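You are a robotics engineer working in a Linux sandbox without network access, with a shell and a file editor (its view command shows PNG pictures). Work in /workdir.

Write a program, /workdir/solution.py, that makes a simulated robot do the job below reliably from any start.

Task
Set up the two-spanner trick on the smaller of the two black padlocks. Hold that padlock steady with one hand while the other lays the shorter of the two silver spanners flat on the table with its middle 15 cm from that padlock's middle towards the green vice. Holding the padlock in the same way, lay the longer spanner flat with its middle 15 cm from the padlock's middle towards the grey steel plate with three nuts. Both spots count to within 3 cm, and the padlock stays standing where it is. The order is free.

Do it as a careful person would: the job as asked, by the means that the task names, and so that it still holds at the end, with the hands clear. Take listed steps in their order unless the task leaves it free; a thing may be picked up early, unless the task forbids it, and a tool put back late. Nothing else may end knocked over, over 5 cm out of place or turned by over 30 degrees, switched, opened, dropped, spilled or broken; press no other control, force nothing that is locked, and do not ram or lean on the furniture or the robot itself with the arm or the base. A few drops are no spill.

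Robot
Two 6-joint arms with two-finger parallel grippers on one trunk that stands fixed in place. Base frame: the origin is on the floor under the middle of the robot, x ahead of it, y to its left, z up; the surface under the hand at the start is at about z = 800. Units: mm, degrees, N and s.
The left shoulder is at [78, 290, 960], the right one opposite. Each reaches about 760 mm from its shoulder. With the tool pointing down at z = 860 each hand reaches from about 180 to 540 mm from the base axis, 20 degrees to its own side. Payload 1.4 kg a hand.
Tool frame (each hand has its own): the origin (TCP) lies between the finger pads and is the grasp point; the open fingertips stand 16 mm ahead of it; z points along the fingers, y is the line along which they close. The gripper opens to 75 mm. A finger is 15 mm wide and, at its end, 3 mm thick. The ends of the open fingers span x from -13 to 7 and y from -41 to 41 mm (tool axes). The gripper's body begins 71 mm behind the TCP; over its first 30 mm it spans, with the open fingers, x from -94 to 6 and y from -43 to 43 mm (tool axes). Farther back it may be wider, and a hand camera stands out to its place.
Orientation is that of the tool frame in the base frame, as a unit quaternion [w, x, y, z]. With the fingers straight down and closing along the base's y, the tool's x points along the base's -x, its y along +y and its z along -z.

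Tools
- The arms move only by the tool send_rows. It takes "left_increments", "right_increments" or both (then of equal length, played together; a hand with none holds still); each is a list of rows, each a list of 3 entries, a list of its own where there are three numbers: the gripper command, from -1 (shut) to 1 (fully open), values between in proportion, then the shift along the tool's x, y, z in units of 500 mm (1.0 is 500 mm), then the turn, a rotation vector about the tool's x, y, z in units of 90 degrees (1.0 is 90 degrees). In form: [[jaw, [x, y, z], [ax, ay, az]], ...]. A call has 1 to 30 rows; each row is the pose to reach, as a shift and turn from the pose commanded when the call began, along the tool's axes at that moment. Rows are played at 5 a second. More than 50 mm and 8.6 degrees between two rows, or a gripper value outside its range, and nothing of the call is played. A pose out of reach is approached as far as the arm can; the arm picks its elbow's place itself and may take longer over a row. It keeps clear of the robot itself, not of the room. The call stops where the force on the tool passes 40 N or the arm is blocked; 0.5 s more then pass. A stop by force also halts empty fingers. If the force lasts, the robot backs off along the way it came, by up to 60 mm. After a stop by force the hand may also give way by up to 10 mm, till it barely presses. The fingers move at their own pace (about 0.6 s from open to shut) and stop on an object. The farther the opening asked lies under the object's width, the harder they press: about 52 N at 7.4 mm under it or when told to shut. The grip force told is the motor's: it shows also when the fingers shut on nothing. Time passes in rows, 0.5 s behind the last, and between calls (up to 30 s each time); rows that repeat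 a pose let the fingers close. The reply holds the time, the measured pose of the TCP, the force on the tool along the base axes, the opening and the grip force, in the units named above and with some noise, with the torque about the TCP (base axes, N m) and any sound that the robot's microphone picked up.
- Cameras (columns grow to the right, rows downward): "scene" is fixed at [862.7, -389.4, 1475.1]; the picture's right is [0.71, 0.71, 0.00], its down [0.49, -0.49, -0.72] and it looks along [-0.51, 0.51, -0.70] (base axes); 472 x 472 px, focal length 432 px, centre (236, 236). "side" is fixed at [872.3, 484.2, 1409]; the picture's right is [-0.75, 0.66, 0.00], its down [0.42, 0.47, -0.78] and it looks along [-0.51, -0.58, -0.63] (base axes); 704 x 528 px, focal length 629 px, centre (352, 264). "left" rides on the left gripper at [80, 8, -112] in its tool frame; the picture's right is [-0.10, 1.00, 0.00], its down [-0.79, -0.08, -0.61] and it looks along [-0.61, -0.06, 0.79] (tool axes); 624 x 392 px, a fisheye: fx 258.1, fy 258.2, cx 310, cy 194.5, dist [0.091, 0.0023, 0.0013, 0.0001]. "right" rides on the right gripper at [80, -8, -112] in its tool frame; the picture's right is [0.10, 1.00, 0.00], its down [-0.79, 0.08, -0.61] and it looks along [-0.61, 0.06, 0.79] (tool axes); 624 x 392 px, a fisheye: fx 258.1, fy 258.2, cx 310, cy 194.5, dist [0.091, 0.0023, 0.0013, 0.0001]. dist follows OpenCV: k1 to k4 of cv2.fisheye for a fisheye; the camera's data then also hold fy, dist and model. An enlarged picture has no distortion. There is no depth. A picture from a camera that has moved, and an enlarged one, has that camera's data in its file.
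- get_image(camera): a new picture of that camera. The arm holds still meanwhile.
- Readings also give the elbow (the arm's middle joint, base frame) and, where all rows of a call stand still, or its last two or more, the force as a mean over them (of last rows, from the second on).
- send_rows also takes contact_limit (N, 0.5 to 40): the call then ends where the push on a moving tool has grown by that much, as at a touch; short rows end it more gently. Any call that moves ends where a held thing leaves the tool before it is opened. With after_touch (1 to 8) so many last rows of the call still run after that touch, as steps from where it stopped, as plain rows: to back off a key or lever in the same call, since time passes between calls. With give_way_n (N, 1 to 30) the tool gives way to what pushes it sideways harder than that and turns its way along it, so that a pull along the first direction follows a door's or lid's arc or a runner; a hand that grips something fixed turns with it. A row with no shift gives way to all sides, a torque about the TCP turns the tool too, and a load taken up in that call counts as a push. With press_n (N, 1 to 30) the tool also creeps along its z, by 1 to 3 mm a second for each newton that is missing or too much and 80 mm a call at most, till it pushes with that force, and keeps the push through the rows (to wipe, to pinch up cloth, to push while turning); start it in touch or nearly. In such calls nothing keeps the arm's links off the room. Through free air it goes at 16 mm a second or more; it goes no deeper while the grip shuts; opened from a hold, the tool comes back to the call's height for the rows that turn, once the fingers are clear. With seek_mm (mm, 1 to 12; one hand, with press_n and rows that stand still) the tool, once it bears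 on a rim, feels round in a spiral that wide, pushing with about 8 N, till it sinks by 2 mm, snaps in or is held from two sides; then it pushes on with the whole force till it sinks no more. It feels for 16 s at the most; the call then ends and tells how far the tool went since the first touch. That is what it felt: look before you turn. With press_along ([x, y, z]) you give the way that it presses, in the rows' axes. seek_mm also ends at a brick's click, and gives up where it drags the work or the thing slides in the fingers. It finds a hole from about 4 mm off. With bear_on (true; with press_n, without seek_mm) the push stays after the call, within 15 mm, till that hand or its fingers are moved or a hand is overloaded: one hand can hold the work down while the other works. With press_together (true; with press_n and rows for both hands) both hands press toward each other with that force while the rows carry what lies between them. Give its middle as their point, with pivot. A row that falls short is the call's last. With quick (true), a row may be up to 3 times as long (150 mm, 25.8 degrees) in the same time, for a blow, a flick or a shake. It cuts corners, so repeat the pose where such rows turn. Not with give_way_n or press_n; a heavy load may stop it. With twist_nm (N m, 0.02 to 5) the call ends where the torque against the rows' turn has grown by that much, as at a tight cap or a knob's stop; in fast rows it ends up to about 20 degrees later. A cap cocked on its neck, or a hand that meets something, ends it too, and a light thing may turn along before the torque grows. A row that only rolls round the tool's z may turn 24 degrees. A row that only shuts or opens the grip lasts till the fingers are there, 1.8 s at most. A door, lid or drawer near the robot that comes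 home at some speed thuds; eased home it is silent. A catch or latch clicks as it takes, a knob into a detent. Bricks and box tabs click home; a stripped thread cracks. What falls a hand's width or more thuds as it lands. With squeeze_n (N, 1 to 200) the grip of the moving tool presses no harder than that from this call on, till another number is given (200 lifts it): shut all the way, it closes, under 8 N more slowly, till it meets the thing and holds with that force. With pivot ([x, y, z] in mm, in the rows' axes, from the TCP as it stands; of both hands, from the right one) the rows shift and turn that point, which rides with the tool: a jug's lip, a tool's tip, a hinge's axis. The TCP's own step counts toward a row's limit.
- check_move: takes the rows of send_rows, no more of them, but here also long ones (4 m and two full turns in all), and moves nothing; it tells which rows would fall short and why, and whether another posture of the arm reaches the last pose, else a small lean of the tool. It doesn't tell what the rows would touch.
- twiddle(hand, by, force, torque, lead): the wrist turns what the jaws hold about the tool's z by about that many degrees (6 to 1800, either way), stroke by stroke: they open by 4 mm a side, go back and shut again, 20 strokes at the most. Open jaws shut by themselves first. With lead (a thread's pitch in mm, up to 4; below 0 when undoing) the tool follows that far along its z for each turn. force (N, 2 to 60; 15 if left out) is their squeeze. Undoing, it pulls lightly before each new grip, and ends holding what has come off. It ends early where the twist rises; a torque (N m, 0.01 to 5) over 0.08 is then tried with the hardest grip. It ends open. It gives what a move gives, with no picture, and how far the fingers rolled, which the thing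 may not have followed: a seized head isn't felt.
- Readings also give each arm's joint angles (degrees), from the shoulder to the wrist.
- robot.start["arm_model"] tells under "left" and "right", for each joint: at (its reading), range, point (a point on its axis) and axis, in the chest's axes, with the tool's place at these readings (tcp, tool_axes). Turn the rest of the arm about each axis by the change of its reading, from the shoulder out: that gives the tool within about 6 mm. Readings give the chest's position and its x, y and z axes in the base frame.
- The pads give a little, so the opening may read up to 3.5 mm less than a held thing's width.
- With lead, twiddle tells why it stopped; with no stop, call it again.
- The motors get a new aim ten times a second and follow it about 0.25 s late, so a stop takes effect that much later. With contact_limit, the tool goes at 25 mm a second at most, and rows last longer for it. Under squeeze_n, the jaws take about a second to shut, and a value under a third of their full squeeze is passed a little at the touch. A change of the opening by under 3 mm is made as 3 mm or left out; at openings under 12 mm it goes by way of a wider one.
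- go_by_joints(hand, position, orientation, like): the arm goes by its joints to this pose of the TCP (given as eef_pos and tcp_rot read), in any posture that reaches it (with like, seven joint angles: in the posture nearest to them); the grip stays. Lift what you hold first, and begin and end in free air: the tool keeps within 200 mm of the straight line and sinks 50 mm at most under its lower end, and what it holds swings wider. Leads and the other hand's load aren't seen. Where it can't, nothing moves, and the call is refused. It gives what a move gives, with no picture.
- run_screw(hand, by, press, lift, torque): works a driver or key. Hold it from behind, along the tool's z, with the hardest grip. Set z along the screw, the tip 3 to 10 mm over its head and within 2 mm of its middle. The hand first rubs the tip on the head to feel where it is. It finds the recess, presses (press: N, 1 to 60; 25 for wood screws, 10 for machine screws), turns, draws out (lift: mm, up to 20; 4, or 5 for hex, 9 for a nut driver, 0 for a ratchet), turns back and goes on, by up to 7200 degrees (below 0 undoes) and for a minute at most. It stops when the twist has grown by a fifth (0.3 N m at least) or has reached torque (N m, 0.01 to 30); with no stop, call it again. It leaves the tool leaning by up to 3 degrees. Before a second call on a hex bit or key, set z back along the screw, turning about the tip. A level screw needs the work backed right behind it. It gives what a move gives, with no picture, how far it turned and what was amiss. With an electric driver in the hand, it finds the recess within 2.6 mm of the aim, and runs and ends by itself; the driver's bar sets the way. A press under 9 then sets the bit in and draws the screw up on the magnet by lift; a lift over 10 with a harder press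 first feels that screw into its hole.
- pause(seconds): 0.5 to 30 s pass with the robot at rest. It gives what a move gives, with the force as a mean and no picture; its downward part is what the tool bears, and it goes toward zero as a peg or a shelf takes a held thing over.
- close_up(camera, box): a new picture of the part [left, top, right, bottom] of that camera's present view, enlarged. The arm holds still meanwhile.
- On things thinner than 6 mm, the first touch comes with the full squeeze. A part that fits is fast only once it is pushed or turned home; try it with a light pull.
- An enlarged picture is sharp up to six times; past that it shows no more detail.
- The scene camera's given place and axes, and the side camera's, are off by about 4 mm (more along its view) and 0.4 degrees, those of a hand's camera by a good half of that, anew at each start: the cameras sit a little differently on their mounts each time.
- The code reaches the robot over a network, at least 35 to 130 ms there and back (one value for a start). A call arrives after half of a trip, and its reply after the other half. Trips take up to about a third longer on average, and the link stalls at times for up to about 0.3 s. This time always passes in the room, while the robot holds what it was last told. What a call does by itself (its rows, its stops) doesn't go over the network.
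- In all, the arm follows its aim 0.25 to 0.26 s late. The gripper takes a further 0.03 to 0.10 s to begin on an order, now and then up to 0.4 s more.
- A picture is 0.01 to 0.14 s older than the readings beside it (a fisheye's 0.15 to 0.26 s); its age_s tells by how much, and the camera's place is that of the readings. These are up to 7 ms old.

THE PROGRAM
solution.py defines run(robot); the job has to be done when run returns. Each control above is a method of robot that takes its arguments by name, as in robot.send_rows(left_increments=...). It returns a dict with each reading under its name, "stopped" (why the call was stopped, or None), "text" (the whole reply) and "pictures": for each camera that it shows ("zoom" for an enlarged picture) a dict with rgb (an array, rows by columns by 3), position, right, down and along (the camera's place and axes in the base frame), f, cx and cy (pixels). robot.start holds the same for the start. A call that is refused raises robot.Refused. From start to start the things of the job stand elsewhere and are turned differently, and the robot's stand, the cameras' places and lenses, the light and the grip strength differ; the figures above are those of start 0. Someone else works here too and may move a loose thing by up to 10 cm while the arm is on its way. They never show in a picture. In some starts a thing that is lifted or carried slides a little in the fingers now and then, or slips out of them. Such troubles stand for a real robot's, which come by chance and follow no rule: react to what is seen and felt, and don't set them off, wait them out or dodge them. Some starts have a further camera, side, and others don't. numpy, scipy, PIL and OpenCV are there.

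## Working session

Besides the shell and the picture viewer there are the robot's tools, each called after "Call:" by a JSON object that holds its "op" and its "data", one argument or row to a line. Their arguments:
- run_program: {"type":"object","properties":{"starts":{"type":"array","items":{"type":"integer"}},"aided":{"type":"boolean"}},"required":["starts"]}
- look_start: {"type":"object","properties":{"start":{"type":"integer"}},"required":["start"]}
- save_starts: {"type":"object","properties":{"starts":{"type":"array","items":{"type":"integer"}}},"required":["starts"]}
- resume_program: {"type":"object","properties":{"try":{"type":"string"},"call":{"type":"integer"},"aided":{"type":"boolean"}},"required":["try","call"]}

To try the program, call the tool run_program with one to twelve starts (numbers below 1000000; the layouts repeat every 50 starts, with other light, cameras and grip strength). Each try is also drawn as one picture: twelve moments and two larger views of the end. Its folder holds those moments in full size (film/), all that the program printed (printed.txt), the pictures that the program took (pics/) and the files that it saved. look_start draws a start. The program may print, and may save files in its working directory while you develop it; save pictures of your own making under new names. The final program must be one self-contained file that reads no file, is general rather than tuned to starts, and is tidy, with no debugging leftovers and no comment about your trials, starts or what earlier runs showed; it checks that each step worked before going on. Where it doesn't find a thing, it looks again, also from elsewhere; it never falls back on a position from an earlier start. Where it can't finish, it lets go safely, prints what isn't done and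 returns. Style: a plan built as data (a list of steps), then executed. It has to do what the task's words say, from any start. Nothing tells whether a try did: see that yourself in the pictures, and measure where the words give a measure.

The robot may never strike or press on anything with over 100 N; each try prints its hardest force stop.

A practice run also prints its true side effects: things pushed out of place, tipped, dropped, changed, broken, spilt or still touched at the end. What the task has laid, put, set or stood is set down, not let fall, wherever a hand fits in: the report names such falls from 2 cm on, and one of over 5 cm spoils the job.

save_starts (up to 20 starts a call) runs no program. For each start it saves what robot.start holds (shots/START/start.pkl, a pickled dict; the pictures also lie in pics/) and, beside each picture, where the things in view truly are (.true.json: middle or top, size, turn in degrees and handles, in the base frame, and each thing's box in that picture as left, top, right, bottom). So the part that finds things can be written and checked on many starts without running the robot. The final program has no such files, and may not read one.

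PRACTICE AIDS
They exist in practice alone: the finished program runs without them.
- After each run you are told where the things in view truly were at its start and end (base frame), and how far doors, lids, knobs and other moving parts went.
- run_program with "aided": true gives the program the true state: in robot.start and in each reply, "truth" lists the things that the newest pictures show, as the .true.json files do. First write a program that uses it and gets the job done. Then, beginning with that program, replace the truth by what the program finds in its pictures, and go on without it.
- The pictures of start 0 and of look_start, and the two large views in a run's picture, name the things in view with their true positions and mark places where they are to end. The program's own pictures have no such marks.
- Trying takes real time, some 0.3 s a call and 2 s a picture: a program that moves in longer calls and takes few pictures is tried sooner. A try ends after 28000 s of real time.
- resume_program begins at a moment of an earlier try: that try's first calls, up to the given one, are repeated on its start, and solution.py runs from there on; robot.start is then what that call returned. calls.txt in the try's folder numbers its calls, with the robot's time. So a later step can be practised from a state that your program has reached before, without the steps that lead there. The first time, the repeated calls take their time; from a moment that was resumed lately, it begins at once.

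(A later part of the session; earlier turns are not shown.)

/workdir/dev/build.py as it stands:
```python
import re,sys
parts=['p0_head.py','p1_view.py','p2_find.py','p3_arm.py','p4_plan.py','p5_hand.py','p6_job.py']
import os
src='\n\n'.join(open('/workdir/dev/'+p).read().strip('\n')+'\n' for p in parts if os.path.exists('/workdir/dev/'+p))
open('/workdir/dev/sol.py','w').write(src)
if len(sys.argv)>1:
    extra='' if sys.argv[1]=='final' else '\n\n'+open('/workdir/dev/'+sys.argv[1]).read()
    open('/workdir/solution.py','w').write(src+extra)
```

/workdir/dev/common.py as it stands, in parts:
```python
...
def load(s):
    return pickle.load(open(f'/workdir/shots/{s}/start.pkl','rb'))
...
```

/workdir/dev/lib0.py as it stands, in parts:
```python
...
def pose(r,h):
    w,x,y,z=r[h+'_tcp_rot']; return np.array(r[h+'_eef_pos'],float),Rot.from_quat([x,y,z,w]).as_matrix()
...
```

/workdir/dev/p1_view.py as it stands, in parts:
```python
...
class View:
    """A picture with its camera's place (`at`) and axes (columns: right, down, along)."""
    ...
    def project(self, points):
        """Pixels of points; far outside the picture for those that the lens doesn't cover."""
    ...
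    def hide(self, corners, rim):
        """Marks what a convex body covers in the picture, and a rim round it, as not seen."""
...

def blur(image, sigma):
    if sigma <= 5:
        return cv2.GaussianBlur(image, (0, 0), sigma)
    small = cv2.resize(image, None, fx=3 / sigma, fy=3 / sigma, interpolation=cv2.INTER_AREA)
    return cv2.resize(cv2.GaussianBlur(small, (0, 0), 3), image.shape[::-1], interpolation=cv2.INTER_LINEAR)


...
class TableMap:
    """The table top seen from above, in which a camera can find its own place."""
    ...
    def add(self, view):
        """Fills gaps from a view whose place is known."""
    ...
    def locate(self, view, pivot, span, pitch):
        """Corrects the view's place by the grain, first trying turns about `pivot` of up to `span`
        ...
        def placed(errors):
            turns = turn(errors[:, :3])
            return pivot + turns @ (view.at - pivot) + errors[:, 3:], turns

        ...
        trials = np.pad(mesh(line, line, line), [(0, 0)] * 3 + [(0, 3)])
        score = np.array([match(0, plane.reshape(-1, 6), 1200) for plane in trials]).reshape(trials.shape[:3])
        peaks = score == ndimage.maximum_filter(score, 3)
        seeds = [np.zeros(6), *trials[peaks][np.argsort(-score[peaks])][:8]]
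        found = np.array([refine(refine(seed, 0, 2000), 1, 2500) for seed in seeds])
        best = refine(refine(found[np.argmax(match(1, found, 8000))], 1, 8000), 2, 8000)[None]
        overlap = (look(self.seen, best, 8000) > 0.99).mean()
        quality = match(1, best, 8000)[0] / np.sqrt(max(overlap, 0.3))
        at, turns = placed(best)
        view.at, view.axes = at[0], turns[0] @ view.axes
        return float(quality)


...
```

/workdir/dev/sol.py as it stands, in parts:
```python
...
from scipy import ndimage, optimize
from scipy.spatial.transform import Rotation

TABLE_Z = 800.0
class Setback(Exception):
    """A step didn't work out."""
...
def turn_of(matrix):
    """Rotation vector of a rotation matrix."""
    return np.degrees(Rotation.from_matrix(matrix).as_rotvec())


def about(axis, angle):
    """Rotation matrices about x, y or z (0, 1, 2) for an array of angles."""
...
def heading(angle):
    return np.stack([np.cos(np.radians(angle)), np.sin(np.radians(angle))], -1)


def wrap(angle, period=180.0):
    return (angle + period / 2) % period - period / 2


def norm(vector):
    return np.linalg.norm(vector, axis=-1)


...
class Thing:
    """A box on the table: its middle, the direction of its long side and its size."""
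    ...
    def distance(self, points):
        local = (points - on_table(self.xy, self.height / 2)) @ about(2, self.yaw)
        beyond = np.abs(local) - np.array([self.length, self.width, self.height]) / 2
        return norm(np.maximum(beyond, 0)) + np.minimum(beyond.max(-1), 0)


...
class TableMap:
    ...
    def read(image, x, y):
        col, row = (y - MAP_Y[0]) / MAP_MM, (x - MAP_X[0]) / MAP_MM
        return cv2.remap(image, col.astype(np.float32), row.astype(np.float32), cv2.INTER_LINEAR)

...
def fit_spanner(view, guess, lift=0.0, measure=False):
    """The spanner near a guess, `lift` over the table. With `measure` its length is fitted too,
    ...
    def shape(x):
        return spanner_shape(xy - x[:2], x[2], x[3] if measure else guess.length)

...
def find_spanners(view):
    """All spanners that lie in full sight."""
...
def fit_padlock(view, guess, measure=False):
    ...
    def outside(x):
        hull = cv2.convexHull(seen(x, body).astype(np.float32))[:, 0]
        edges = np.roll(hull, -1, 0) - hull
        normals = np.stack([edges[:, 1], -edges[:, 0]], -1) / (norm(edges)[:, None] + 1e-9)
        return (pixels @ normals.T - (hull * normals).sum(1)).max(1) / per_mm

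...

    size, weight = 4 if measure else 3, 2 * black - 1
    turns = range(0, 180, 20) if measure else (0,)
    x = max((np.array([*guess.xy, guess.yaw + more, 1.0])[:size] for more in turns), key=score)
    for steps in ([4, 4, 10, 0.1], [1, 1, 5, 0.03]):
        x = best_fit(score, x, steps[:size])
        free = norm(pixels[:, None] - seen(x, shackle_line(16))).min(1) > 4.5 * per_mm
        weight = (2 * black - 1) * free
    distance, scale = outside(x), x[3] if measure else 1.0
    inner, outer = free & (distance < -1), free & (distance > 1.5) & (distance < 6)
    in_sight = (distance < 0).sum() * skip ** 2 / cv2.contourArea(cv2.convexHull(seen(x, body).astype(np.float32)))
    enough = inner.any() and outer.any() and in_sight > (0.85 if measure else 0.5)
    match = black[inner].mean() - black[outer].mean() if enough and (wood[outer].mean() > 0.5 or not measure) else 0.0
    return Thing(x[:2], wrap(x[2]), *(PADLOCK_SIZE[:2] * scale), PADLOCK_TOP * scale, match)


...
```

View /workdir/dev/o.jpg

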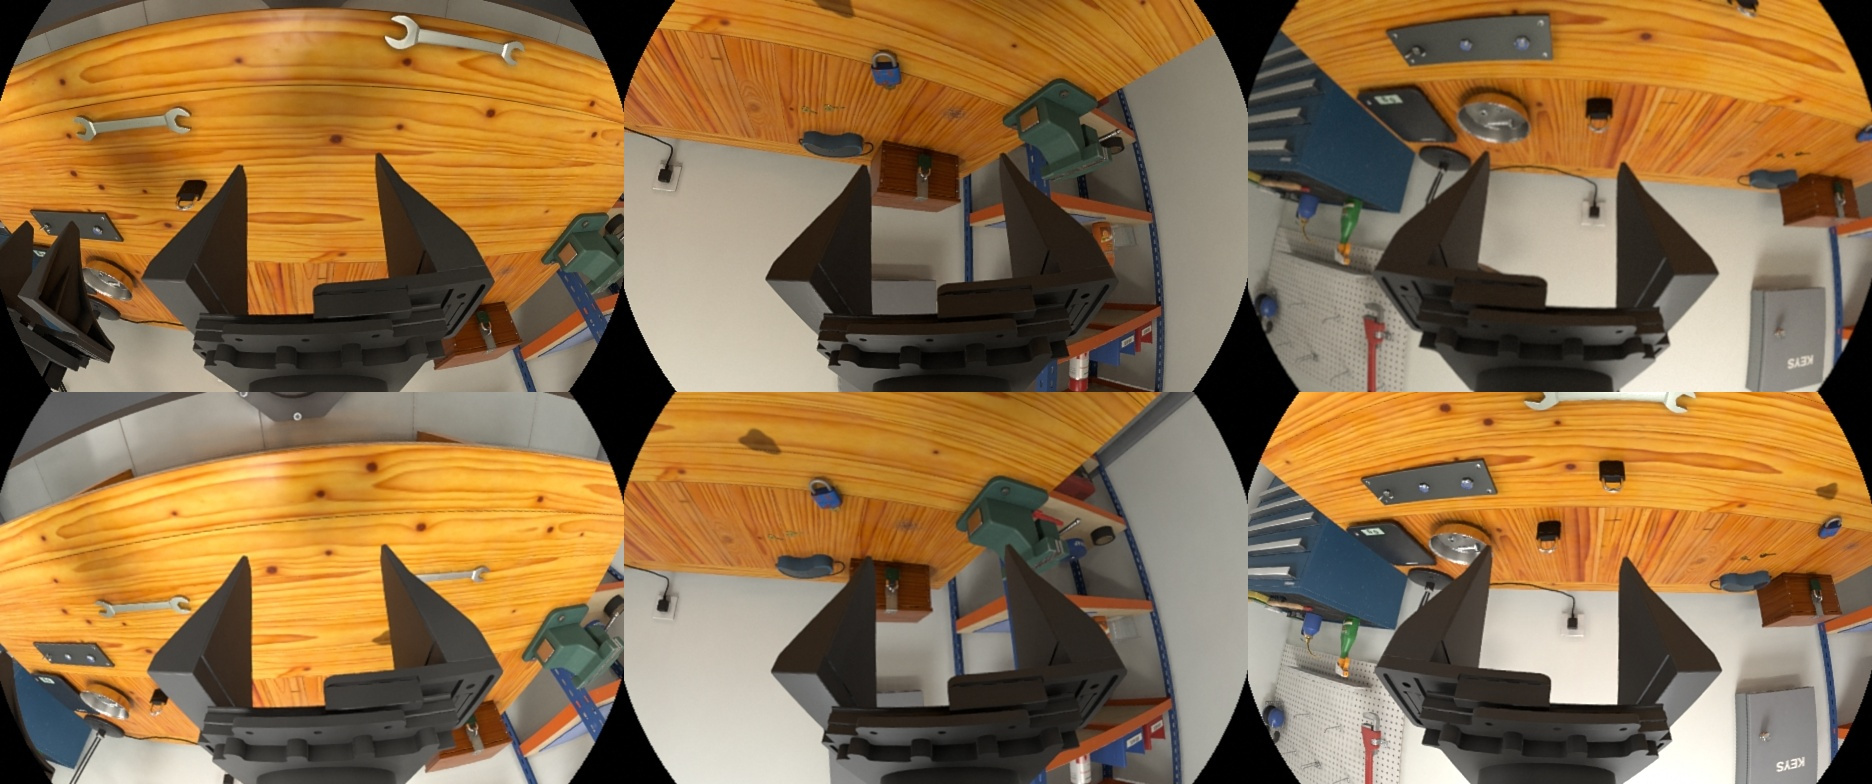

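```bash
cd /workdir/dev
cat > p3_arm.py <<'E'
# The arms' shape and reach. A pose is (x, y, z, yaw, tilt, lean): at 0, 0, 0 the fingers point down and
# close along y; tilt swings them forward, lean sideways. Bodies are sets of balls (x, y, z, radius).

SIDES = {"left": 1, "right": -1}
UPPER_ARM, FOREARM = 264.0, 252.2
JOINT_RANGES = np.array([[-148, -88, 2, -88, 15, -118], [173, 118, 168, 88, 165, 118]])
PLATFORM = Thing(np.array([40.0, 0.0]), 90.0, 870.0, 270.0, 70.0)
OPEN = 75.0

FINGER = np.array([[2, 1, 11, 4], [0, 2, 0, 6], [-12, 2, -1, 5], [-1, 7, -18, 8], [-25, 4, -18, 9], [-5, 10, -38, 11],
                   [-40, 7, -38, 12], [-7, 13, -60, 14], [-45, 12, -60, 14], [-83, 12, -62, 14]], float)
PALM = np.array([*([x, y, -86, 21] for x in (-14, -44, -74) for y in (-25, 25)), *([-44, 0, z, 31] for z in (-120, -155, -185)),
                 [25, 0, -122, 11], [55, 0, -122, 11], [87, 0, -122, 17]], float)


def axes_of(poses):
    return about(2, poses[..., 3]) @ about(0, poses[..., 5]) @ about(1, 180 - poses[..., 4])


def pose_of(place, axes):
    yaw, lean = np.degrees([np.arctan2(-axes[0, 1], axes[1, 1]), np.arcsin(axes[2, 1])])
    forward, _, up = axes[:, 2] @ about(2, yaw) @ about(0, lean)
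    return np.array([*place, yaw, np.degrees(np.arctan2(forward, -up)), lean])


def arm_base(side):
    return np.array([60.0, 300.0 * side, 960.0])


def posture(side, place, axes):
    """Joint angles for a place and axes of the tool, the reach that is left over, and the arm's balls."""
    wrist = place - axes @ np.array([44.0, 0, 166.3]) - arm_base(side)
    swing = np.degrees(np.arctan2(wrist[..., 1], wrist[..., 0]))
    m = about(2, -swing) @ axes
    pitch, splay = np.arctan2(-m[..., 2, 2], m[..., 0, 2]), np.arcsin(np.clip(m[..., 1, 2], -1, 1))
    roll = np.arctan2(m[..., 1, 0], m[..., 1, 1])
    # Places in the arm's upright plane are complex numbers: height + i * outward.
    joint5 = wrist[..., 2] + 1j * (norm(wrist[..., :2]) - 20)
    joint4 = joint5 - 74j * np.exp(1j * pitch)
    bend = np.arccos(np.clip((abs(joint4) ** 2 - UPPER_ARM ** 2 - FOREARM ** 2) / (2 * UPPER_ARM * FOREARM), -1, 1))
    upper = np.angle(joint4) - np.angle(UPPER_ARM + FOREARM * np.exp(1j * bend))
    crank = bend + np.arctan2(60, 245)
    angles = np.degrees([upper, crank, pitch - upper - crank + np.pi / 2, np.pi / 2 + side * splay, -side * roll])
    elbow = UPPER_ARM * np.exp(1j * upper)
    knuckle = elbow - 60j * np.exp(1j * (upper + crank))
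    spots = np.stack([*np.linspace(0 * elbow, elbow, 5), *np.linspace(knuckle, joint4, 6), (joint4 + joint5) / 2,
                      joint5 + 40 * np.exp(1j * pitch), joint5 + 72 * np.exp(1j * pitch)], -1)
    across = heading(swing)[..., None, :] * (spots.imag + 20)[..., None]
    centres = np.concatenate([across, spots.real[..., None]], -1) + arm_base(side)
    balls = np.concatenate([centres, np.full(spots.shape + (1,), 42.0)], -1)
    return np.stack([-side * swing, *angles], -1), UPPER_ARM + FOREARM - abs(joint4), balls


def gripper_balls(gap):
    finger = FINGER + [0, gap / 2, 0, 0]
    return np.vstack([finger, finger * [1, -1, 1, 1], PALM])


def spanner_balls(spanner):
    """Balls along a lying spanner's handle and round its heads."""
    heads = [end * np.array([0.41, 0]) + 0.085 * heading(angle) for end in (1, -1) for angle in range(0, 360, 60)]
    spots = np.vstack([heads, np.outer(np.linspace(-0.24, 0.24, 5), [1, 0])]) * spanner.length
    return np.c_[spanner.place(np.c_[spots, np.full(len(spots), 4.0)]), np.full(len(spots), 4.0)]


def into_base(balls, poses):
    centres = balls[..., :3] @ np.swapaxes(axes_of(poses), -1, -2) + poses[..., None, :3]
    return np.concatenate([centres, np.broadcast_to(balls[..., 3:], centres.shape[:-1] + (1,))], -1)


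def into_tool(balls, poses):
    centres = (balls[..., :3] - poses[..., None, :3]) @ axes_of(poses)
    return np.concatenate([centres, np.broadcast_to(balls[..., 3:], centres.shape[:-1] + (1,))], -1)


def tip_depth(poses, gap):
    """How far the lowest corner of the fingers lies under the TCP."""
    corners = np.array(list(product((-3, 7), (-gap / 2, gap / 2), [16])))
    return -(axes_of(poses)[..., 2, :] @ corners.T).min(-1)


def above(hand, poses, height):
    """Poses higher up and, to stay in reach, a little nearer to the shoulder."""
    outward = poses[..., :2] - arm_base(hand.side)[:2]
    raised = np.array(poses, float)
    raised[..., :2] -= 0.3 * height * outward / norm(outward)[..., None]
    raised[..., 2] += height
    return raised


class Room:
    """What a hand has to keep clear of: things on the table, and the other arm's balls."""

    def __init__(self, hand, things, other_arm):
        self.hand, self.other_arm = hand, other_arm
        self.things = [*things, replace(PLATFORM, xy=PLATFORM.xy + hand.shift[:2])]

    def margins(self, poses, gap, load=None):
        """For each pose, the mm to spare in reach, at the joints' stops, and to the other arm, the
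        things and the table. `load` holds the balls of a carried thing, in the tool's frame."""
        hand, axes, place = self.hand, axes_of(poses), poses[..., :3] - self.hand.shift
        angles, reach, _ = posture(hand.side, place, hand.slant.T @ axes)
        stops = np.minimum(angles - JOINT_RANGES[0], JOINT_RANGES[1] - angles).min(-1)
        balls = hand.balls(poses, gap)
        table = (balls[..., 2] - balls[..., 3])[..., 2 * len(FINGER):].min(-1) - TABLE_Z
        if load is not None:
            balls = np.concatenate([balls, into_base(load, poses)], -2)
        centres, radii = balls[..., :3].astype(np.float32), balls[..., 3]
        apart = distance.cdist(centres.reshape(-1, 3), self.other_arm[:, :3]) - self.other_arm[:, 3]
        arm = (apart.min(1).reshape(radii.shape) - radii).min(-1)
        low, high = centres.reshape(-1, 3).min(0), centres.reshape(-1, 3).max(0)
        near = [thing for thing in self.things if norm(np.clip(thing.xy, low[:2], high[:2]) - thing.xy) < thing.length + 60]
        things = np.min([(thing.distance(centres) - radii).min(-1) for thing in near], 0)
        return np.stack([reach - 1, 2 * (stops - 3), arm - 12, things - 2, table - 3], -1)
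E
python3 - <<'E'
import re
s=open('/workdir/dev/p0_head.py').read()
s=s.replace("from scipy.spatial.transform import Rotation","from scipy.spatial import distance\nfrom scipy.spatial.transform import Rotation")
open('/workdir/dev/p0_head.py','w').write(s)
s=open('/workdir/dev/p2_find.py').read()
s=s.replace("distance, scale = outside(x)","beyond, scale = outside(x)").replace("(distance < -1), free & (distance > 1.5) & (distance < 6)","(beyond < -1), free & (beyond > 1.5) & (beyond < 6)").replace("(distance < 0).sum()","(beyond < 0).sum()")
open('/workdir/dev/p2_find.py','w').write(s)
E
cat > t_kin.py <<'E'
from sol import *
import pickle,lib0
L=pickle.load(open('/workdir/runs/006_start0/log.pkl','rb'))
for t,r,c in L[:60:6]:
    for h in SIDES:
        p,R=lib0.pose(r,h); q,reach,b=posture(SIDES[h],p,R); po=pose_of(p,R)
        print(h,np.round(q-np.delete(r[h+'_joint angles'],2),1),round(reach),np.abs(axes_of(po)-R).max().round(5),po.round(),(b[4,:3]-r[h+'_elbow']).round(1))
E
python3 build.py && python3 t_kin.py
```

```text
left [ 0.   0.1 -0.  -0.   0.1  0. ] 111 0.0 [300. 145. 990.  -0.   0.  -0.] [ 0.6 -0.2  0.3]
right [ 0.   0.  -0.  -0.1 -0.1 -0. ] 108 0.0 [ 301. -141.  989.    0.   -0.    0.] [0.7 0.1 0.1]
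left [-0.  -0.   0.  -0.1 -0.   0. ] 117 0.0 [329. 330. 991.   0.   0.   0.] [-0.7 -0.4 -0. ]
right [-0.  -0.   0.1 -0.1  0.  -0. ] 193 0.0 [480. -61. 896.  53.  37. -43.] [ 0.3 -0.3  0.2]
left [ 0.  -0.1 -0.  -0.  -0.   0. ] 101 0.0 [397. 202. 901.  -0.   0.  -0.] [-0.1  0.7 -0.4]
right [ 0.  -0.  -0.1 -0.  -0.  -0.1] 116 0.0 [ 330. -328.  990.   -0.    0.    0.] [-0.2  0.4 -0.2]
left [-0.  -0.   0.  -0.1  0.  -0. ] 127 0.0 [422. 102. 885. -90.  30.   1.] [ 0.4 -0.6 -0.7]
right [-0.  -0.1  0.1 -0.1 -0.   0. ] 116 0.0 [ 330. -328.  991.   -0.    0.    0.] [-0.5  0.4 -0.1]
left [-0.   0.   0.  -0.1 -0.  -0.1] 24 0.0 [660.   0. 911. -30.  56.  -0.] [0.2 0.  0.4]
right [-0.  -0.   0.1 -0.1 -0.  -0. ] 116 0.0 [ 330. -328.  991.   -0.    0.    0.] [-0.3  0.3 -0.2]
left [ 0.  -0.  -0.1 -0.   0.   0.1] 117 0.0 [331. 332. 986.   0.  -0.   1.] [ 0.4  0.1 -0.1]
right [-0.1 -0.   0.1 -0.1 -0.   0.1] 116 0.0 [ 330. -328.  991.   -0.    0.    0.] [-0.1  0.3 -0.2]
left [ 0.   0.1 -0.1  0.   0.   0.2] 117 0.0 [331. 332. 986.   0.  -0.   1.] [ 0.4  0.2 -0.1]
right [-0.  -0.   0.1 -0.  -0.   0. ] 121 0.0 [ 400. -201.  897.   89.   -0.    1.] [-0.1 -0.3  0.6]
left [ 0.1  0.1 -0.1 -0.   0.   0.1] 117 0.0 [330. 332. 986.   0.  -0.   1.] [ 0.3  0.2 -0.1]
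right [-0.   0.1 -0.1  0.   0.1  0.1] 20 0.0 [619.  -0. 895.  20.  45.  -0.] [-0.3  0.1  0. ]
left [ 0.1  0.  -0.   0.   0.   0.1] 117 0.0 [330. 332. 987.   0.  -0.   1.] [ 0.2  0.2 -0. ]
right [ 0.  -0.  -0.   0.1  0.1 -0. ] 98 0.0 [ 402. -200.  897.    0.    0.   -0.] [-0.1 -0.1 -0.3]
```

```bash
cd /workdir/dev && cat > p5_hand.py <<'E'
# Steering a hand

class Hand:
    """One arm, steered in the scene's frame. `slant` and `shift` turn its readings into its true pose."""

    def __init__(self, robot, readings, name):
        self.robot, self.readings, self.name, self.side = robot, readings, name, SIDES[name]
        self.slant, self.shift = np.eye(3), np.zeros(3)
        self.opening = OPEN
        self.load = None

    def frame(self):
        w, x, y, z = self.readings[self.name + "_tcp_rot"]
        return self.readings[self.name + "_eef_pos"] + self.shift, self.slant @ Rotation.from_quat([x, y, z, w]).as_matrix()

    def pose(self):
        return pose_of(*self.frame())

    def gap(self):
        return self.readings[self.name + "_finger_gap"]

    def balls(self, poses, gap):
        arm = posture(self.side, poses[..., :3] - self.shift, axes_of(poses))[2] + np.append(self.shift, 0)
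        return np.concatenate([into_base(gripper_balls(gap), poses), arm], -2)

    def body(self):
        """The balls of the arm as it stands, with what it carries."""
        balls = self.balls(self.pose(), self.gap())
        return balls if self.load is None else np.vstack([balls, into_base(self.load, self.pose())])

    def send(self, poses, **options):
        """Plays poses as rows. They count from the measured pose, which makes up for the arm's sag."""
        for first in range(0, len(poses), 30):
            place, axes = self.frame()
            rows = [[2 * self.opening / OPEN - 1, ((pose[:3] - place) @ self.slant @ self.slant.T @ self.slant.T.T @ axes / 500).tolist(),
                     (turn_of(axes.T @ axes_of(pose)) / 90).tolist()] for pose in poses[first:first + 30]]
            self.readings.update(self.robot.send_rows(**{self.name + "_increments": rows}, **options))
            if self.readings["stopped"]:
                raise Setback(f"the {self.name} arm was stopped: {self.readings['stopped']}")
E
python3 - <<'E'
s=open('/workdir/dev/p5_hand.py').read()
s=s.replace("((pose[:3] - place) @ self.slant @ self.slant.T @ self.slant.T.T @ axes / 500)","((pose[:3] - place) @ self.slant.T @ axes / 500)")
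s+='''
    def move(self, *way, step=30.0):
        """Goes through poses at about `step` mm a row."""
        way = np.array([self.pose(), *way])
        change = np.diff(way, axis=0)
        rows = np.cumsum([0, *np.maximum(norm(change[:, :3]), 4.5 * np.abs(change[:, 3:]).sum(1)) / step + 1e-6])
        at = np.linspace(0, rows[-1], int(rows[-1]) + 2)[1:]
        self.send([*np.transpose([np.interp(at, rows, values) for values in way.T]), way[-1]])

    def settle(self, pose, within=1.5, step=12.0):
        """Goes to a pose and works off what friction leaves over. Returns the mm still missing."""
        self.move(pose, step=step)
        for _ in range(6):
            if norm(self.pose()[:3] - pose[:3]) < within:
                break
            self.move(pose, step=step)
        return norm(self.pose()[:3] - pose[:3])

    def grip(self, opening, **options):
        """Opens or shuts the fingers in place and returns their gap."""
        self.opening = opening
        self.send([self.pose()] * 4, **options)
        return self.gap()

    def touch_down(self):
        """Feels its way down onto the table."""
        down = np.array([0, 0, -1.0]) @ self.frame()[1]
        self.send([self.pose()] * 6, press_n=TOUCH_N, press_along=down.tolist())

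    def see(self, picture, table, span):
        """Places a picture of this hand's camera on the table's map, and with it the hand."""
        view, (place, axes), gap = View(picture), self.frame(), self.gap()
        read_place = place - self.shift
        mount, read_axes = view.at - read_place, view.axes
        view.at, view.axes = place + self.slant @ mount, self.slant @ read_axes
        for corners in gripper_corners(gap):
            view.hide(place + corners @ axes.T, 4)
        view.placed = table.locate(view, place if span > 4 else view.at, span, 1.0)
        self.slant = view.axes @ read_axes.T
        self.shift = view.at - self.slant @ mount - read_place
        return view
'''
s=s.replace("# Steering a hand\n","# Steering a hand\n\nTOUCH_N = 3\n\n")
open('/workdir/dev/p5_hand.py','w').write(s)
s=open('/workdir/dev/p3_arm.py').read()
s=s.replace('''def spanner_balls(''','''def gripper_corners(gap):
    """Corners of the fingers and of the gripper's body, as they hide things from the hand's camera."""
    finger = np.array([(7, 0, 16), (-3, 0, 16), (7, 3, 16), (-3, 3, 16), (7, 0, -70), (7, 26, -70), (7, 26, -57),
                       (-90, 0, -70), (-90, 20, -70)]) + [0, gap / 2, 0]
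    body = [*product((7, -94), (-45, 45), (-60, -92)), *product([7], (-gap / 2 - 26, gap / 2 + 26), [-60]),
            *product([-15], (-25, 25), [-150])]
    return finger, finger * [1, -1, 1], np.array(body, float)


def spanner_balls(''')
open('/workdir/dev/p3_arm.py','w').write(s)
s=open('/workdir/dev/p1_view.py').read()
s=s.replace('''        at, turns = placed(best)
        view.at, view.axes = at[0], turns[0] @ view.axes
        return float(quality)''','''        if quality > 0.5:
            at, turns = placed(best)
            view.at, view.axes = at[0], turns[0] @ view.axes
        return float(quality)''')
s=s.replace('''

def blur(image''','''
    def hide_balls(self, balls):
        for (u, v), ball in zip(self.project(balls[:, :3]), balls):
            radius = (1.3 * ball[3] + 5) * self.focal[0] / norm(ball[:3] - self.at)
            cv2.circle(self.clear, (int(u), int(v)), int(radius) + 2, 0, -1)


def blur(image''',1)
open('/workdir/dev/p1_view.py','w').write(s)
E
cat > x_log.py <<'E'
import pickle, time
np.set_printoptions(precision=1, suppress=True, linewidth=200)
class Spy:
    def __init__(s, robot):
        s.r = robot; s.start = robot.start; s.Refused = robot.Refused; s.log = [('start', {}, robot.start)]
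    def __getattr__(s, name):
        def call(**kw):
            out = getattr(s.r, name)(**kw); s.log.append((name, kw, out)); return out
        return call
    def save(s): pickle.dump(s.log, open('log.pkl', 'wb'))
E
cat x_log.py - > x_exp1.py <<'E'

def run(robot):
    robot = Spy(robot)
    try: exp(robot)
    finally: robot.save()

def exp(robot):
    rd = dict(robot.start); H = {n: Hand(robot, rd, n) for n in SIDES}
    scene = View(robot.start['pictures']['scene']); table = TableMap(scene)
    for n, h in H.items():
        v = h.see(robot.start['pictures'][n], table, 8); print(n, v.placed, turn_of(h.slant), h.shift); table.add(v)
    def look(h):
        v = h.see(robot.get_image(camera=h.name)['pictures'][h.name], table, 4); print('  look', h.name, round(v.placed, 2), turn_of(h.slant), h.shift, h.pose()); return v
    L, R = H['left'], H['right']
    # probe the platform
    for x in (140, 160, 180, 200):
        place, axes = L.frame(); place = place - L.shift; axes = L.slant.T @ axes
        rows = [[-1, ((np.array([x, 100, z]) - place) @ axes / 500).tolist(), [0, 0, 0]] for z in (950, 920, 900, 890, 880, 870, 860, 850, 840, 820)]
        print(x, robot.check_move(left_increments=rows)['text'][:600])
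    for h in H.values():
        for p in ((390, 300, 1060, 5, 25, 0), (290, 300, 1010, 0, 5, 0)):
            h.move(np.array(p) * [1, h.side, 1, h.side, 1, 1]); table.add(look(h))
    robot.get_image(camera='scene')
    sp = sorted(find_spanners(scene), key=lambda t: t.length); print(sp)
    for h, s, tilt in ((L, sp[0], 0), (R, sp[1], 25)):
        def pick(s):
            p = np.array([*s.xy, 0, wrap(s.yaw + 90 * h.side) - 90 * h.side, tilt, 0.]); p[:2] -= (axes_of(p) @ [2, 0, 13])[:2]; p[2] = 800 + tip_depth(p, 40); return p
        h.move(above(h, pick(s), 60)); v = look(h); s = fit_spanner(v, s); print(s)
        h.opening = 40; p = pick(s)
        goal = above(h, p, 6)
        for k in range(5):
            h.move(goal, step=12); print('   err', h.pose() - goal)
        v = look(h); print(fit_spanner(v, s))
        h.touch_down(); print('touch', h.pose() - p, rd[h.name + '_mean force'], rd['text'][:60], rd['text'][-300:])
        v = look(h)
        print('gap', h.grip(0, squeeze_n=200), h.pose() - p, rd[h.name + '_gripper_force'])
        up = p + [0, 0, 15, 0, 0, 0]
        for k in range(3):
            h.move(up, step=8); print('   lift err', h.pose() - up, h.gap())
        look(h)
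        to = np.array([520, 150 * h.side, up[2], -20 * h.side, tilt, 0]); st = h.pose()
        for k in (1, 2, 3, 4):
            g = st + (to - st) * k / 4; h.move(g, step=20); print('   carry err', h.pose() - g, h.gap())
        look(h); c = h.pose(); box = None
        h.settle(to - [0, 0, 10, 0, 0, 0]); h.touch_down(); print('touch', h.pose() - to, rd[h.name + '_mean force'])
        print('gap', h.grip(40)); h.move(above(h, to, 50), step=12); h.grip(75); v = look(h); print(find_spanners(v))
        h.move(np.array((290, 300, 1010, 0, 5, 0)) * [1, h.side, 1, h.side, 1, 1]); look(h)
E
python3 build.py x_exp1.py
```

```text
(no output)
```

Call:
{"op": "run_program", "data": {
  "starts": [13]
}}

```text
start 13: the program ran to its end; ended at 107 s after 78 calls; force stops 0; side effects: none; picture: runs/008_start13/film.png
truly, at the start (base frame, mm): small padlock middle [609.0, -69.0, 816.0], turned -90.0 degrees; seventeen millimetre spanner middle [414.0, 132.0, 803.0], turned -90.0 degrees; wooden table top top [725.0, -100.0, 800.0], turned -90.0 degrees; nineteen millimetre spanner middle [426.0, -314.0, 804.0], turned -90.0 degrees; small padlock shackle middle [609.0, -68.0, 844.0], slid to 0.1 (shut 0.0, open 8.0)
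truly, at the end (base frame, mm): small padlock middle [609.0, -69.0, 816.0], turned -90.0 degrees; seventeen millimetre spanner middle [499.0, 157.0, 803.0], turned -23.0 degrees; wooden table top top [725.0, -100.0, 800.0], turned -90.0 degrees; nineteen millimetre spanner middle [520.0, -142.0, 804.0], turned -159.0 degrees; small padlock shackle middle [609.0, -68.0, 844.0], slid to 0.1 (shut 0.0, open 8.0); large lock nut middle [620.0, -455.0, 813.0], turned -90.0 degrees; blue padlock shackle middle [682.0, 279.0, 809.0], slid to 0.1 (shut 0.0, open 9.0)
truly, parts that move: small padlock shackle slides from 0 (shut) to 8 (open) mm: 0.1 at the start, 0.1 to 0.1 on the way, 0.1 at the end; blue padlock shackle slides from 0 (shut) to 9 (open) mm: 0.1 at the start, 0.1 to 0.1 on the way, 0.1 at the end; big padlock shackle slides from 0 (shut) to 11 (open) mm: 0.1 at the start, 0.1 to 0.1 on the way, 0.1 at the end
.87 [-1.7 -3.2  3.5] [-10.5  -7.3  -0.9] [496.2 155.4 824.3 -21.5  -0.1   0.3]
[]
  look left 0.25 [-1.7 -3.2  3.5] [-10.5  -7.3  -0.9] [ 286.5  297.3 1006.6    0.2    4.6   -0.2]
  look right 0.95 [ 2.   0.6 -1. ] [ 2.3 -5.6  5.1] [ 409.3 -322.   877.4   88.6   25.1   -0. ]
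Thing(xy=array([ 430.2, -318.4]), yaw=np.float64(89.12692466033377), length=np.float64(202.5931911637233), width=np.float64(40.518638232744664), height=8.0, match=np.float32(0.90065664))
   err [ 0.3 -0.5  2.4 -0.1  0.3 -0. ]
   err [ 1.5 -0.8  0.8 -0.   0.2 -0.2]
   err [ 0.5 -0.3 -0.4  0.1 -0.1 -0.2]
   err [-0.8 -0.3 -1.2  0.1 -0.2  0.1]
   err [-0.9 -0.2 -1.2  0.2 -0.1  0.1]
  look right 0.89 [ 2.   0.6 -1.2] [ 1.8 -7.2  5.1] [ 426.9 -323.8  822.2   89.1   24.9    0.2]
Thing(xy=array([ 429.9, -317.9]), yaw=np.float64(88.83110981424733), length=np.float64(202.5931911637233), width=np.float64(40.518638232744664), height=8.0, match=np.float32(0.93340206))
touch [-0.8 -2.   3.4 -0.2 -0.1 -0.4] [-0.19, -0.68, 4.42] time_s: 78.6
left_eef_pos: [298.5, 305.3, 1010.2]
left_tcp_r 40.1
right_gripper_force: 0.0
right_joint angles: [-6.4, 30.0, 0.0, 104.4, 47.4, 67.2, -97.2]
right_elbow: [211.0, -316.9, 1188.9]
right joints allow a turn about the tool's z of: [220.0, -20.0]
chest position: [-0.2, 0.0, 960.0]
chest axes: [[1.0, 0.0, 0.0001], [0.0, 1.0, 0.0], [-0.0001, 0.0, 1.0]]
  look right 0.89 [ 2.   0.7 -1.1] [ 1.3 -7.1  5.5] [ 428.8 -324.   821.3   89.    24.8   -0.3]
gap 15.0 [-2.4 -1.9  3.8 -0.3 -0.1 -0.1] 53.1
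   lift err [-5.9 -1.  -9.7  0.   0.   0.8] 15.0
   lift err [ 0.   1.  -4.2  0.  -0.1  0.5] 15.0
   lift err [-0.3  0.3 -2.7  0.1 -0.   0.6] 15.0
  look right 0.91 [ 1.9  0.6 -1. ] [ 2.3 -6.5  4.6] [ 430.8 -321.2  828.8   89.3   24.9    0.5]
   carry err [-0.6  0.2 -1.   0.1  0.2  0.3] 15.0
   carry err [-2.6 -1.6  3.5  0.3  0.2 -0.3] 15.0
   carry err [-0.2 -1.9  3.2 -0.1  0.  -0.2] 15.0
   carry err [ 4.  -0.9  1.1  0.2  0.1 -0.2] 15.0
  look right 0.91 [ 1.3  1.4 -0.4] [  2.7 -10.4   1.6] [ 524.4 -154.8  830.5   20.9   24.1   -0.5]
touch [  0.6   0.4 -11.6  -0.1   0.4  -0.1] [3.1, 1.09, 2.6]
gap 40.1
  look right 0.88 [ 1.2  1.5 -0.3] [  2.3 -10.2   1.2] [ 504.5 -155.2  868.5   20.3   24.4   -0.3]
[Thing(xy=array([ 526.3, -148.9]), yaw=np.float64(19.33404417660644), length=np.float64(203.46310540157174), width=np.float64(40.69262108031435), height=8.0, match=np.float32(0.95449376))]
  look right 0.88 [ 1.7  0.7 -0.8] [ 2.7 -2.8  3.7] [ 289.3 -290.7 1013.6   -0.4    6.     0.5]
```

```bash
cd /workdir/runs/008_start13 && head -c 7000 printed.txt | cut -c1-400 | head -90
```

```text
left 0.850755990631157 [-3.1 -2.6  3.2] [ -3.5 -14.5   1.1]
right 0.9207174432108121 [ 0.9  1.3 -1.2] [ 4.2 -4.4  4.2]
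140 left hand would fall short: row 6, 7, 8, 9, 10 (row 6: the arm would meet the robot's body; short by 7.0 mm and 0.0 degrees; no clear posture reaches the last pose from here)
160 left hand would fall short: row 6, 7, 8, 9, 10 (row 6: the arm would meet the robot's body; short by 7.0 mm and 0.0 degrees; no clear posture reaches the last pose from here)
180 every row is in reach
200 every row is in reach
  look left 0.9 [-2.2 -4.1  2.8] [-1.  -9.   4.7] [ 389.9  305.4 1065.3    4.7   26.2    0.9]
  look left 0.85 [-1.4 -4.2  3.2] [ 3.1 -6.9  0.8] [ 298.7  303.2 1004.5    0.2    5.2    0.8]
  look right 0.93 [ 1.8  0.9 -0.1] [ 1.8 -3.1  3.5] [ 388.3 -297.7 1057.2   -4.    24.8    0.7]
  look right 0.89 [ 1.8  0.6 -0.8] [ 3.3 -2.3  3.7] [ 292.9 -301.1 1013.2   -0.7    6.    -0.1]
[Thing(xy=array([420.7, 126.8]), yaw=np.float64(88.90663966013182), length=np.float64(174.47005293056077), width=np.float64(34.89401058611215), height=8.0, match=np.float32(0.9094617)), Thing(xy=array([ 430.2, -319.7]), yaw=np.float64(88.89830972083456), length=np.float64(202.5931911637233), width=np.float64(40.518638232744664), height=8.0, match=np.float32(0.94214445))]
  look left 0.92 [-2.1 -2.8  3.7] [-1.7 -6.4  2.4] [396.1 135.  879.4 -90.1   0.7  -1.4]
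Thing(xy=array([420.3, 127.1]), yaw=np.float64(88.61920840423076), length=np.float64(174.47005293056077), width=np.float64(34.89401058611215), height=8.0, match=np.float32(0.8386874))
   err [ 0.8 -2.2 -0.9 -0.2  0.3 -0.1]
   err [ 1.3 -1.4 -1.  -0.2  0.3 -0.1]
   err [ 2.1 -0.8 -0.5 -0.2  0.1  0.2]
   err [-0.4  0.9 -2.5 -0.1 -0.3 -0.2]
   err [-1.4  0.5 -2.6 -0.2 -0.4 -0.4]
  look left 0.91 [-2.1 -2.8  3.6] [-1.5 -6.   2.6] [417.4 126.8 819.6 -91.6  -0.3  -0.4]
Thing(xy=array([420.4, 127. ]), yaw=np.float64(88.50793859419758), length=np.float64(174.47005293056077), width=np.float64(34.89401058611215), height=8.0, match=np.float32(0.82744884))
touch [-1.2  0.8  2.3 -0.2 -0.1  0.2] [1.45, -0.63, 2.54] time_s: 32.8
left_eef_pos: [420.6, 131.9, 815.7]
left_tcp_ro gap: 75.0
right_gripper_force: 0.1
right_joint angles: [1.5, -5.3, 0.0, 102.2, 76.6, 91.9, 1.0]
right_elbow: [56.1, -300.0, 1223.1]
left joints allow a turn about the tool's z of: [50.0, -190.0]
chest position: [-0.2, 0.0, 960.0]
chest axes: [[1.0, 0.0, 0.0001], [0.0, 1.0, 0.0], [-0.0001, 0.0, 1.0]]
  look left 0.9 [-2.2 -2.8  3.6] [-1.7 -5.9  3. ] [418.9 126.  818.7 -91.6  -0.1   0.1]
gap 13.5 [-3.3  1.6  2.8 -0.   0.1 -0.4] 53.4
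   lift err [ -3.3   1.2 -11.8  -0.   -0.1  -0.1] 13.5
   lift err [ 0.1 -0.6 -2.4  0.1 -0.  -0.2] 13.5
   lift err [-0.3 -0.1 -2.3 -0.  -0.1 -0.3] 13.5
  look left 0.92 [-2.1 -2.8  3.5] [-1.9 -7.   2.1] [419.7 123.9 827.8 -91.5  -0.2  -0.3]
   carry err [ 1.6 -1.9  8.1 -0.7  0.6  1. ] 13.5
   carry err [ 1.7  0.1  1.4  0.  -0.  -0.1] 13.5
   carry err [ 2.9 -0.6  4.2  0.2  0.8  0.3] 13.5
   carry err [-22.5  -1.1 -12.5 -10.4  -2.1  -0.5] 13.5
  look left 0.19 [-2.1 -2.8  3.5] [-1.9 -7.   2.1] [497.5 148.9 818.5 -30.4  -2.1  -0.5]
touch [-7.9  1.5 -7.7 -2.5  2.4  0.4] [-0.09, -0.34, 1.87]
gap 40.5
  look left 0.87 [-1.7 -3.2  3.5] [-10.5  -7.3  -0.9] [496.2 155.4 824.3 -21.5  -0.1   0.3]
[]
  look left 0.25 [-1.7 -3.2  3.5] [-10.5  -7.3  -0.9] [ 286.5  297.3 1006.6    0.2    4.6   -0.2]
  look right 0.95 [ 2.   0.6 -1. ] [ 2.3 -5.6  5.1] [ 409.3 -322.   877.4   88.6   25.1   -0. ]
Thing(xy=array([ 430.2, -318.4]), yaw=np.float64(89.12692466033377), length=np.float64(202.5931911637233), width=np.float64(40.518638232744664), height=8.0, match=np.float32(0.90065664))
   err [ 0.3 -0.5  2.4 -0.1  0.3 -0. ]
   err [ 1.5 -0.8  0.8 -0.   0.2 -0.2]
   err [ 0.5 -0.3 -0.4  0.1 -0.1 -0.2]
   err [-0.8 -0.3 -1.2  0.1 -0.2  0.1]
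   err [-0.9 -0.2 -1.2  0.2 -0.1  0.1]
  look right 0.89 [ 2.   0.6 -1.2] [ 1.8 -7.2  5.1] [ 426.9 -323.8  822.2   89.1   24.9    0.2]
Thing(xy=array([ 429.9, -317.9]), yaw=np.float64(88.83110981424733), length=np.float64(202.5931911637233), width=np.float64(40.518638232744664), height=8.0, match=np.float32(0.93340206))
touch [-0.8 -2.   3.4 -0.2 -0.1 -0.4] [-0.19, -0.68, 4.42] time_s: 78.6
left_eef_pos: [298.5, 305.3, 1010.2]
left_tcp_r 40.1
right_gripper_force: 0.0
right_joint angles: [-6.4, 30.0, 0.0, 104.4, 47.4, 67.2, -97.2]
right_elbow: [211.0, -316.9, 1188.9]
right joints allow a turn about the tool's z of: [220.0, -20.0]
chest position: [-0.2, 0.0, 960.0]
chest axes: [[1.0, 0.0, 0.0001], [0.0, 1.0, 0.0], [-0.0001, 0.0, 1.0]]
  look right 0.89 [ 2.   0.7 -1.1] [ 1.3 -7.1  5.5] [ 428.8 -324.   821.3   89.    24.8   -0.3]
gap 15.0 [-2.4 -1.9  3.8 -0.3 -0.1 -0.1] 53.1
   lift err [-5.9 -1.  -9.7  0.   0.   0.8] 15.0
   lift err [ 0.   1.  -4.2  0.  -0.1  0.5] 15.0
   lift err [-0.3  0.3 -2.7  0.1 -0.   0.6] 15.0
  look right 0.91 [ 1.9  0.6 -1. ] [ 2.3 -6.5  4.6] [ 430.8 -321.2  828.8   89.3   24.9    0.5]
   carry err [-0.6  0.2 -1.   0.1  0.2  0.3] 15.0
   carry err [-2.6 -1.6  3.5  0.3  0.2 -0.3] 15.0
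   carry err [-0.2 -1.9  3.2 -0.1  0.  -0.2] 15.0
   carry err [ 4.  -0.9  1.1  0.2  0.1 -0.2] 15.0
  look right 0.91 [ 1.3  1.4 -0.4] [  2.7 -10.4   1.6] [ 524.4 -154.8  830.5   20.9   24.1   -0.5]
touch [  0.6   0.4 -11.6  -0.1   0.4  -0.1] [3.1, 1.09, 2.6]
gap 40.1
  look right 0.88 [ 1.2  1.5 -0.3] [  2.3 -10.2   1.2] [ 504.5 -155.2  868.5   20.3   24.4   -0.3]
[Thing(xy=array([ 526.3, -148.9]), yaw=np.float64(19.33404417660644), length=np.float64(203.46310540157174), width=np.float64(40.69262108031435), height=8.0, match=np.float32(0.95449376))]
  look right 0.88 [ 1.7  0.7 -0.8] [ 2.7 -2.8  3.7] [ 289.3 -290.7 1013.6   -0.4    6.     0.5]
```

View /workdir/runs/008_start13/film.png

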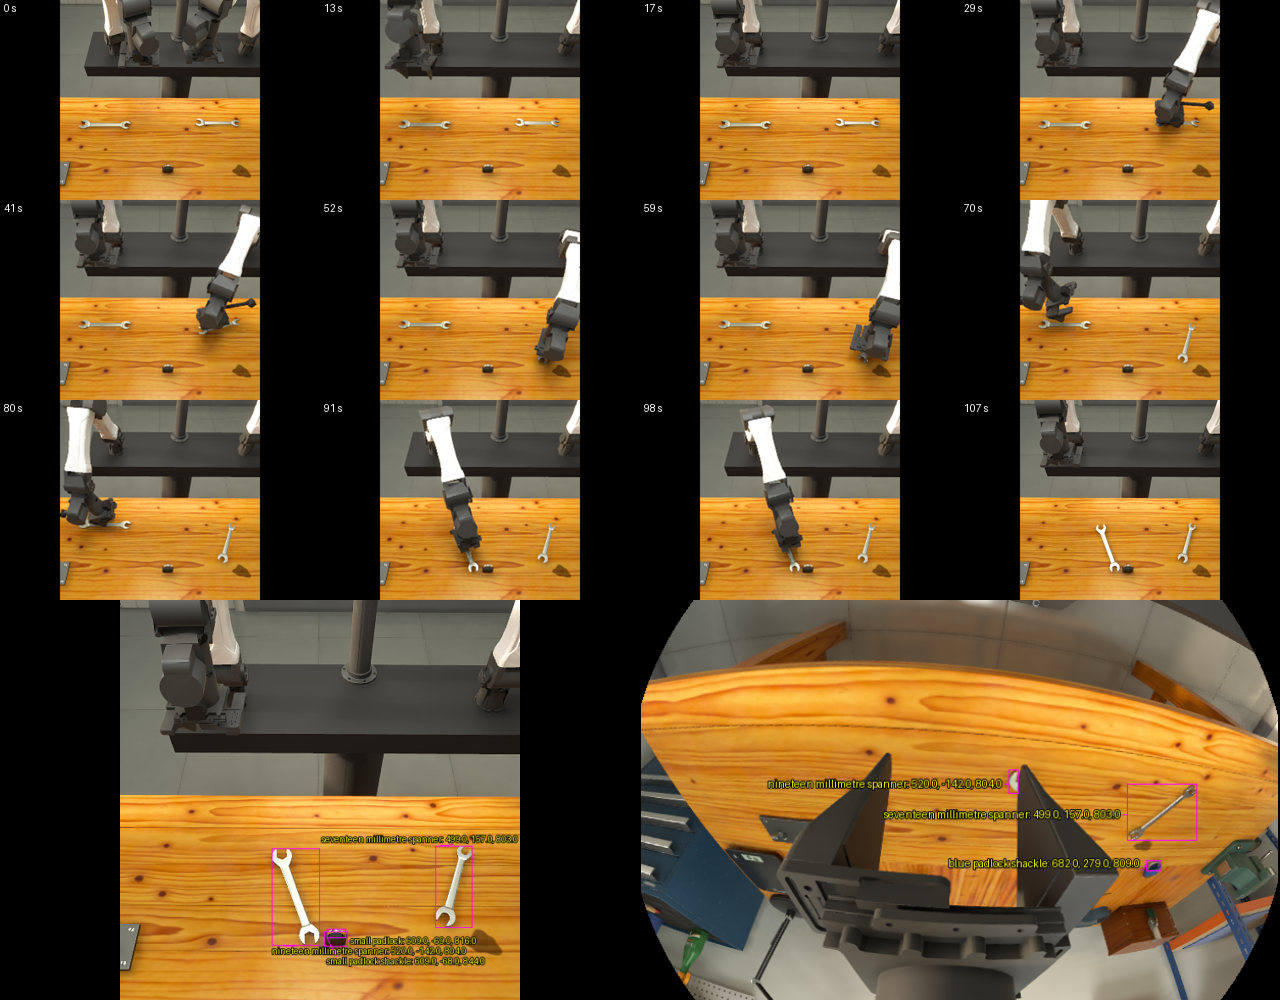

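```bash
cd /workdir/dev && cat > t_l.py <<'E'
import pickle,sys,numpy as np,cv2
L=pickle.load(open('/workdir/runs/008_start13/log.pkl','rb'))
ims=[]
for i,(n,kw,r) in enumerate(L):
    if 34<=i<=48:
        if n=='send_rows':
            print(i,n,[k for k in kw],len(kw.get('left_increments',[])),r['time_s'],r['left_eef_pos'],r['left_joint angles'],r['left_force'],r['stopped'])
            print('     ',[l for l in r['text'].split('\n') if not l.startswith(('left_','right_','chest','time'))])
        else:
            p=list(r['pictures'].values())[0]; print(i,n,p['position'],p['age_s']); ims.append(p['rgb'])
cv2.imwrite('o.jpg',np.hstack(ims[:3])[:,:,::-1])
E
python3 t_l.py
```

```text
34 send_rows ['left_increments'] 6 46.9 [510.0, 155.4, 821.7] [19.4, 75.9, 0.0, 19.7, 86.8, 91.2, -12.5] [5.8, -2.3, -1.3] None
      ['left hand out of reach, approached as far as the arm can: row 2 (row 2: joint 4 at its end (1 is at the shoulder); short by 6.0 mm and 2.0 degrees)', "left joints allow a turn about the tool's z of: [100.0, -130.0]"]
35 send_rows ['left_increments'] 5 47.9 [509.1, 157.1, 823.8] [19.1, 76.0, 0.0, 19.1, 87.5, 91.4, -10.5] [-2.6, 0.9, -1.0] None
      ['left hand out of reach, approached as far as the arm can: row 2 (row 2: joint 4 at its end (1 is at the shoulder); short by 5.0 mm and 2.0 degrees)', "left joints allow a turn about the tool's z of: [110.0, -130.0]"]
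36 send_rows ['left_increments'] 4 48.7 [514.2, 155.3, 826.1] [19.1, 76.4, 0.0, 17.5, 87.4, 91.3, -9.8] [-4.8, 1.4, 0.0] None
      ['left hand out of reach, approached as far as the arm can: row 1 (row 1: joint 4 at its end (1 is at the shoulder); short by 4.0 mm and 1.0 degrees)', "left joints allow a turn about the tool's z of: [110.0, -130.0]"]
37 send_rows ['left_increments'] 4 49.8 [508.9, 158.1, 816.5] [18.9, 78.4, 0.0, 16.1, 88.7, 91.4, -8.8] [2.8, -1.8, -0.1] None
      ['left hand out of reach, approached as far as the arm can: row 2 (row 2: joint 4 at its end (1 is at the shoulder); short by 5.0 mm and 2.0 degrees)', "left joints allow a turn about the tool's z of: [110.0, -130.0]"]
38 send_rows ['left_increments'] 3 50.6 [509.7, 157.9, 818.8] [18.8, 77.0, 0.0, 18.3, 87.5, 91.5, -7.9] [-1.8, 0.4, -1.3] None
      ['left hand out of reach, approached as far as the arm can: row 1 (row 1: joint 4 at its end (1 is at the shoulder); short by 6.0 mm and 2.0 degrees)', "left joints allow a turn about the tool's z of: [110.0, -130.0]"]
39 send_rows ['left_increments'] 3 51.4 [511.1, 157.6, 824.4] [18.8, 76.3, 0.0, 18.3, 87.6, 91.5, -7.9] [-4.5, 1.5, 0.1] None
      ['left hand out of reach, approached as far as the arm can: row 1 (row 1: joint 4 at its end (1 is at the shoulder); short by 6.0 mm and 1.0 degrees)', "left joints allow a turn about the tool's z of: [110.0, -130.0]"]
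40 send_rows ['left_increments'] 3 52.2 [511.8, 159.4, 819.3] [18.5, 77.7, 0.0, 16.7, 88.0, 91.4, -7.6] [0.5, -1.5, -1.3] None
      ['left hand out of reach, approached as far as the arm can: row 1 (row 1: joint 4 at its end (1 is at the shoulder); short by 6.0 mm and 1.0 degrees)', "left joints allow a turn about the tool's z of: [110.0, -130.0]"]
41 send_rows ['left_increments', 'press_n', 'press_along'] 6 54.1 [514.0, 158.5, 821.2] [18.5, 72.0, 0.0, 27.4, 81.4, 91.3, -7.6] [-12.0, 4.2, 0.7] None
      ["left joints allow a turn about the tool's z of: [110.0, -130.0]"]
42 send_rows ['left_increments'] 4 55.7 [513.0, 164.9, 819.1] [18.2, 72.9, 0.0, 26.3, 82.6, 92.6, -7.7] [-3.6, 2.2, 2.3] None
      ["left joints allow a turn about the tool's z of: [110.0, -130.0]"]
43 send_rows ['left_increments'] 7 56.9 [501.7, 164.4, 817.6] [18.2, 76.9, 0.0, 19.4, 88.9, 91.3, -6.7] [-0.1, -0.5, -1.4] None
      ['left hand out of reach, approached as far as the arm can: row 3 (row 3: joint 4 at its end (1 is at the shoulder); short by 8.0 mm and 1.0 degrees)', "left joints allow a turn about the tool's z of: [110.0, -130.0]"]
44 send_rows ['left_increments'] 4 58.7 [506.7, 162.7, 825.2] [18.1, 76.3, 0.0, 18.4, 88.8, 91.1, -6.8] [2.8, -1.9, -1.0] None
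      ["left joints allow a turn about the tool's z of: [110.0, -130.0]"]
45 get_image [443.6 199.2 942.8] 0.194
46 send_rows ['left_increments'] 12 64.9 [297.0, 304.6, 1007.5] [0.3, 0.9, 0.0, 97.2, 80.5, 91.3, -2.9] [-3.4, -2.0, -4.3] None
      ["left joints allow a turn about the tool's z of: [120.0, -130.0]"]
47 get_image [ 215.7  314.8 1119.8] 0.19
48 send_rows ['right_increments'] 0 70.0 [297.9, 305.1, 1009.5] [0.2, 0.9, 0.0, 96.8, 80.7, 91.2, -2.9] [-1.5, -0.3, -2.8] None
      ["right joints allow a turn about the tool's z of: [220.0, -20.0]"]
```

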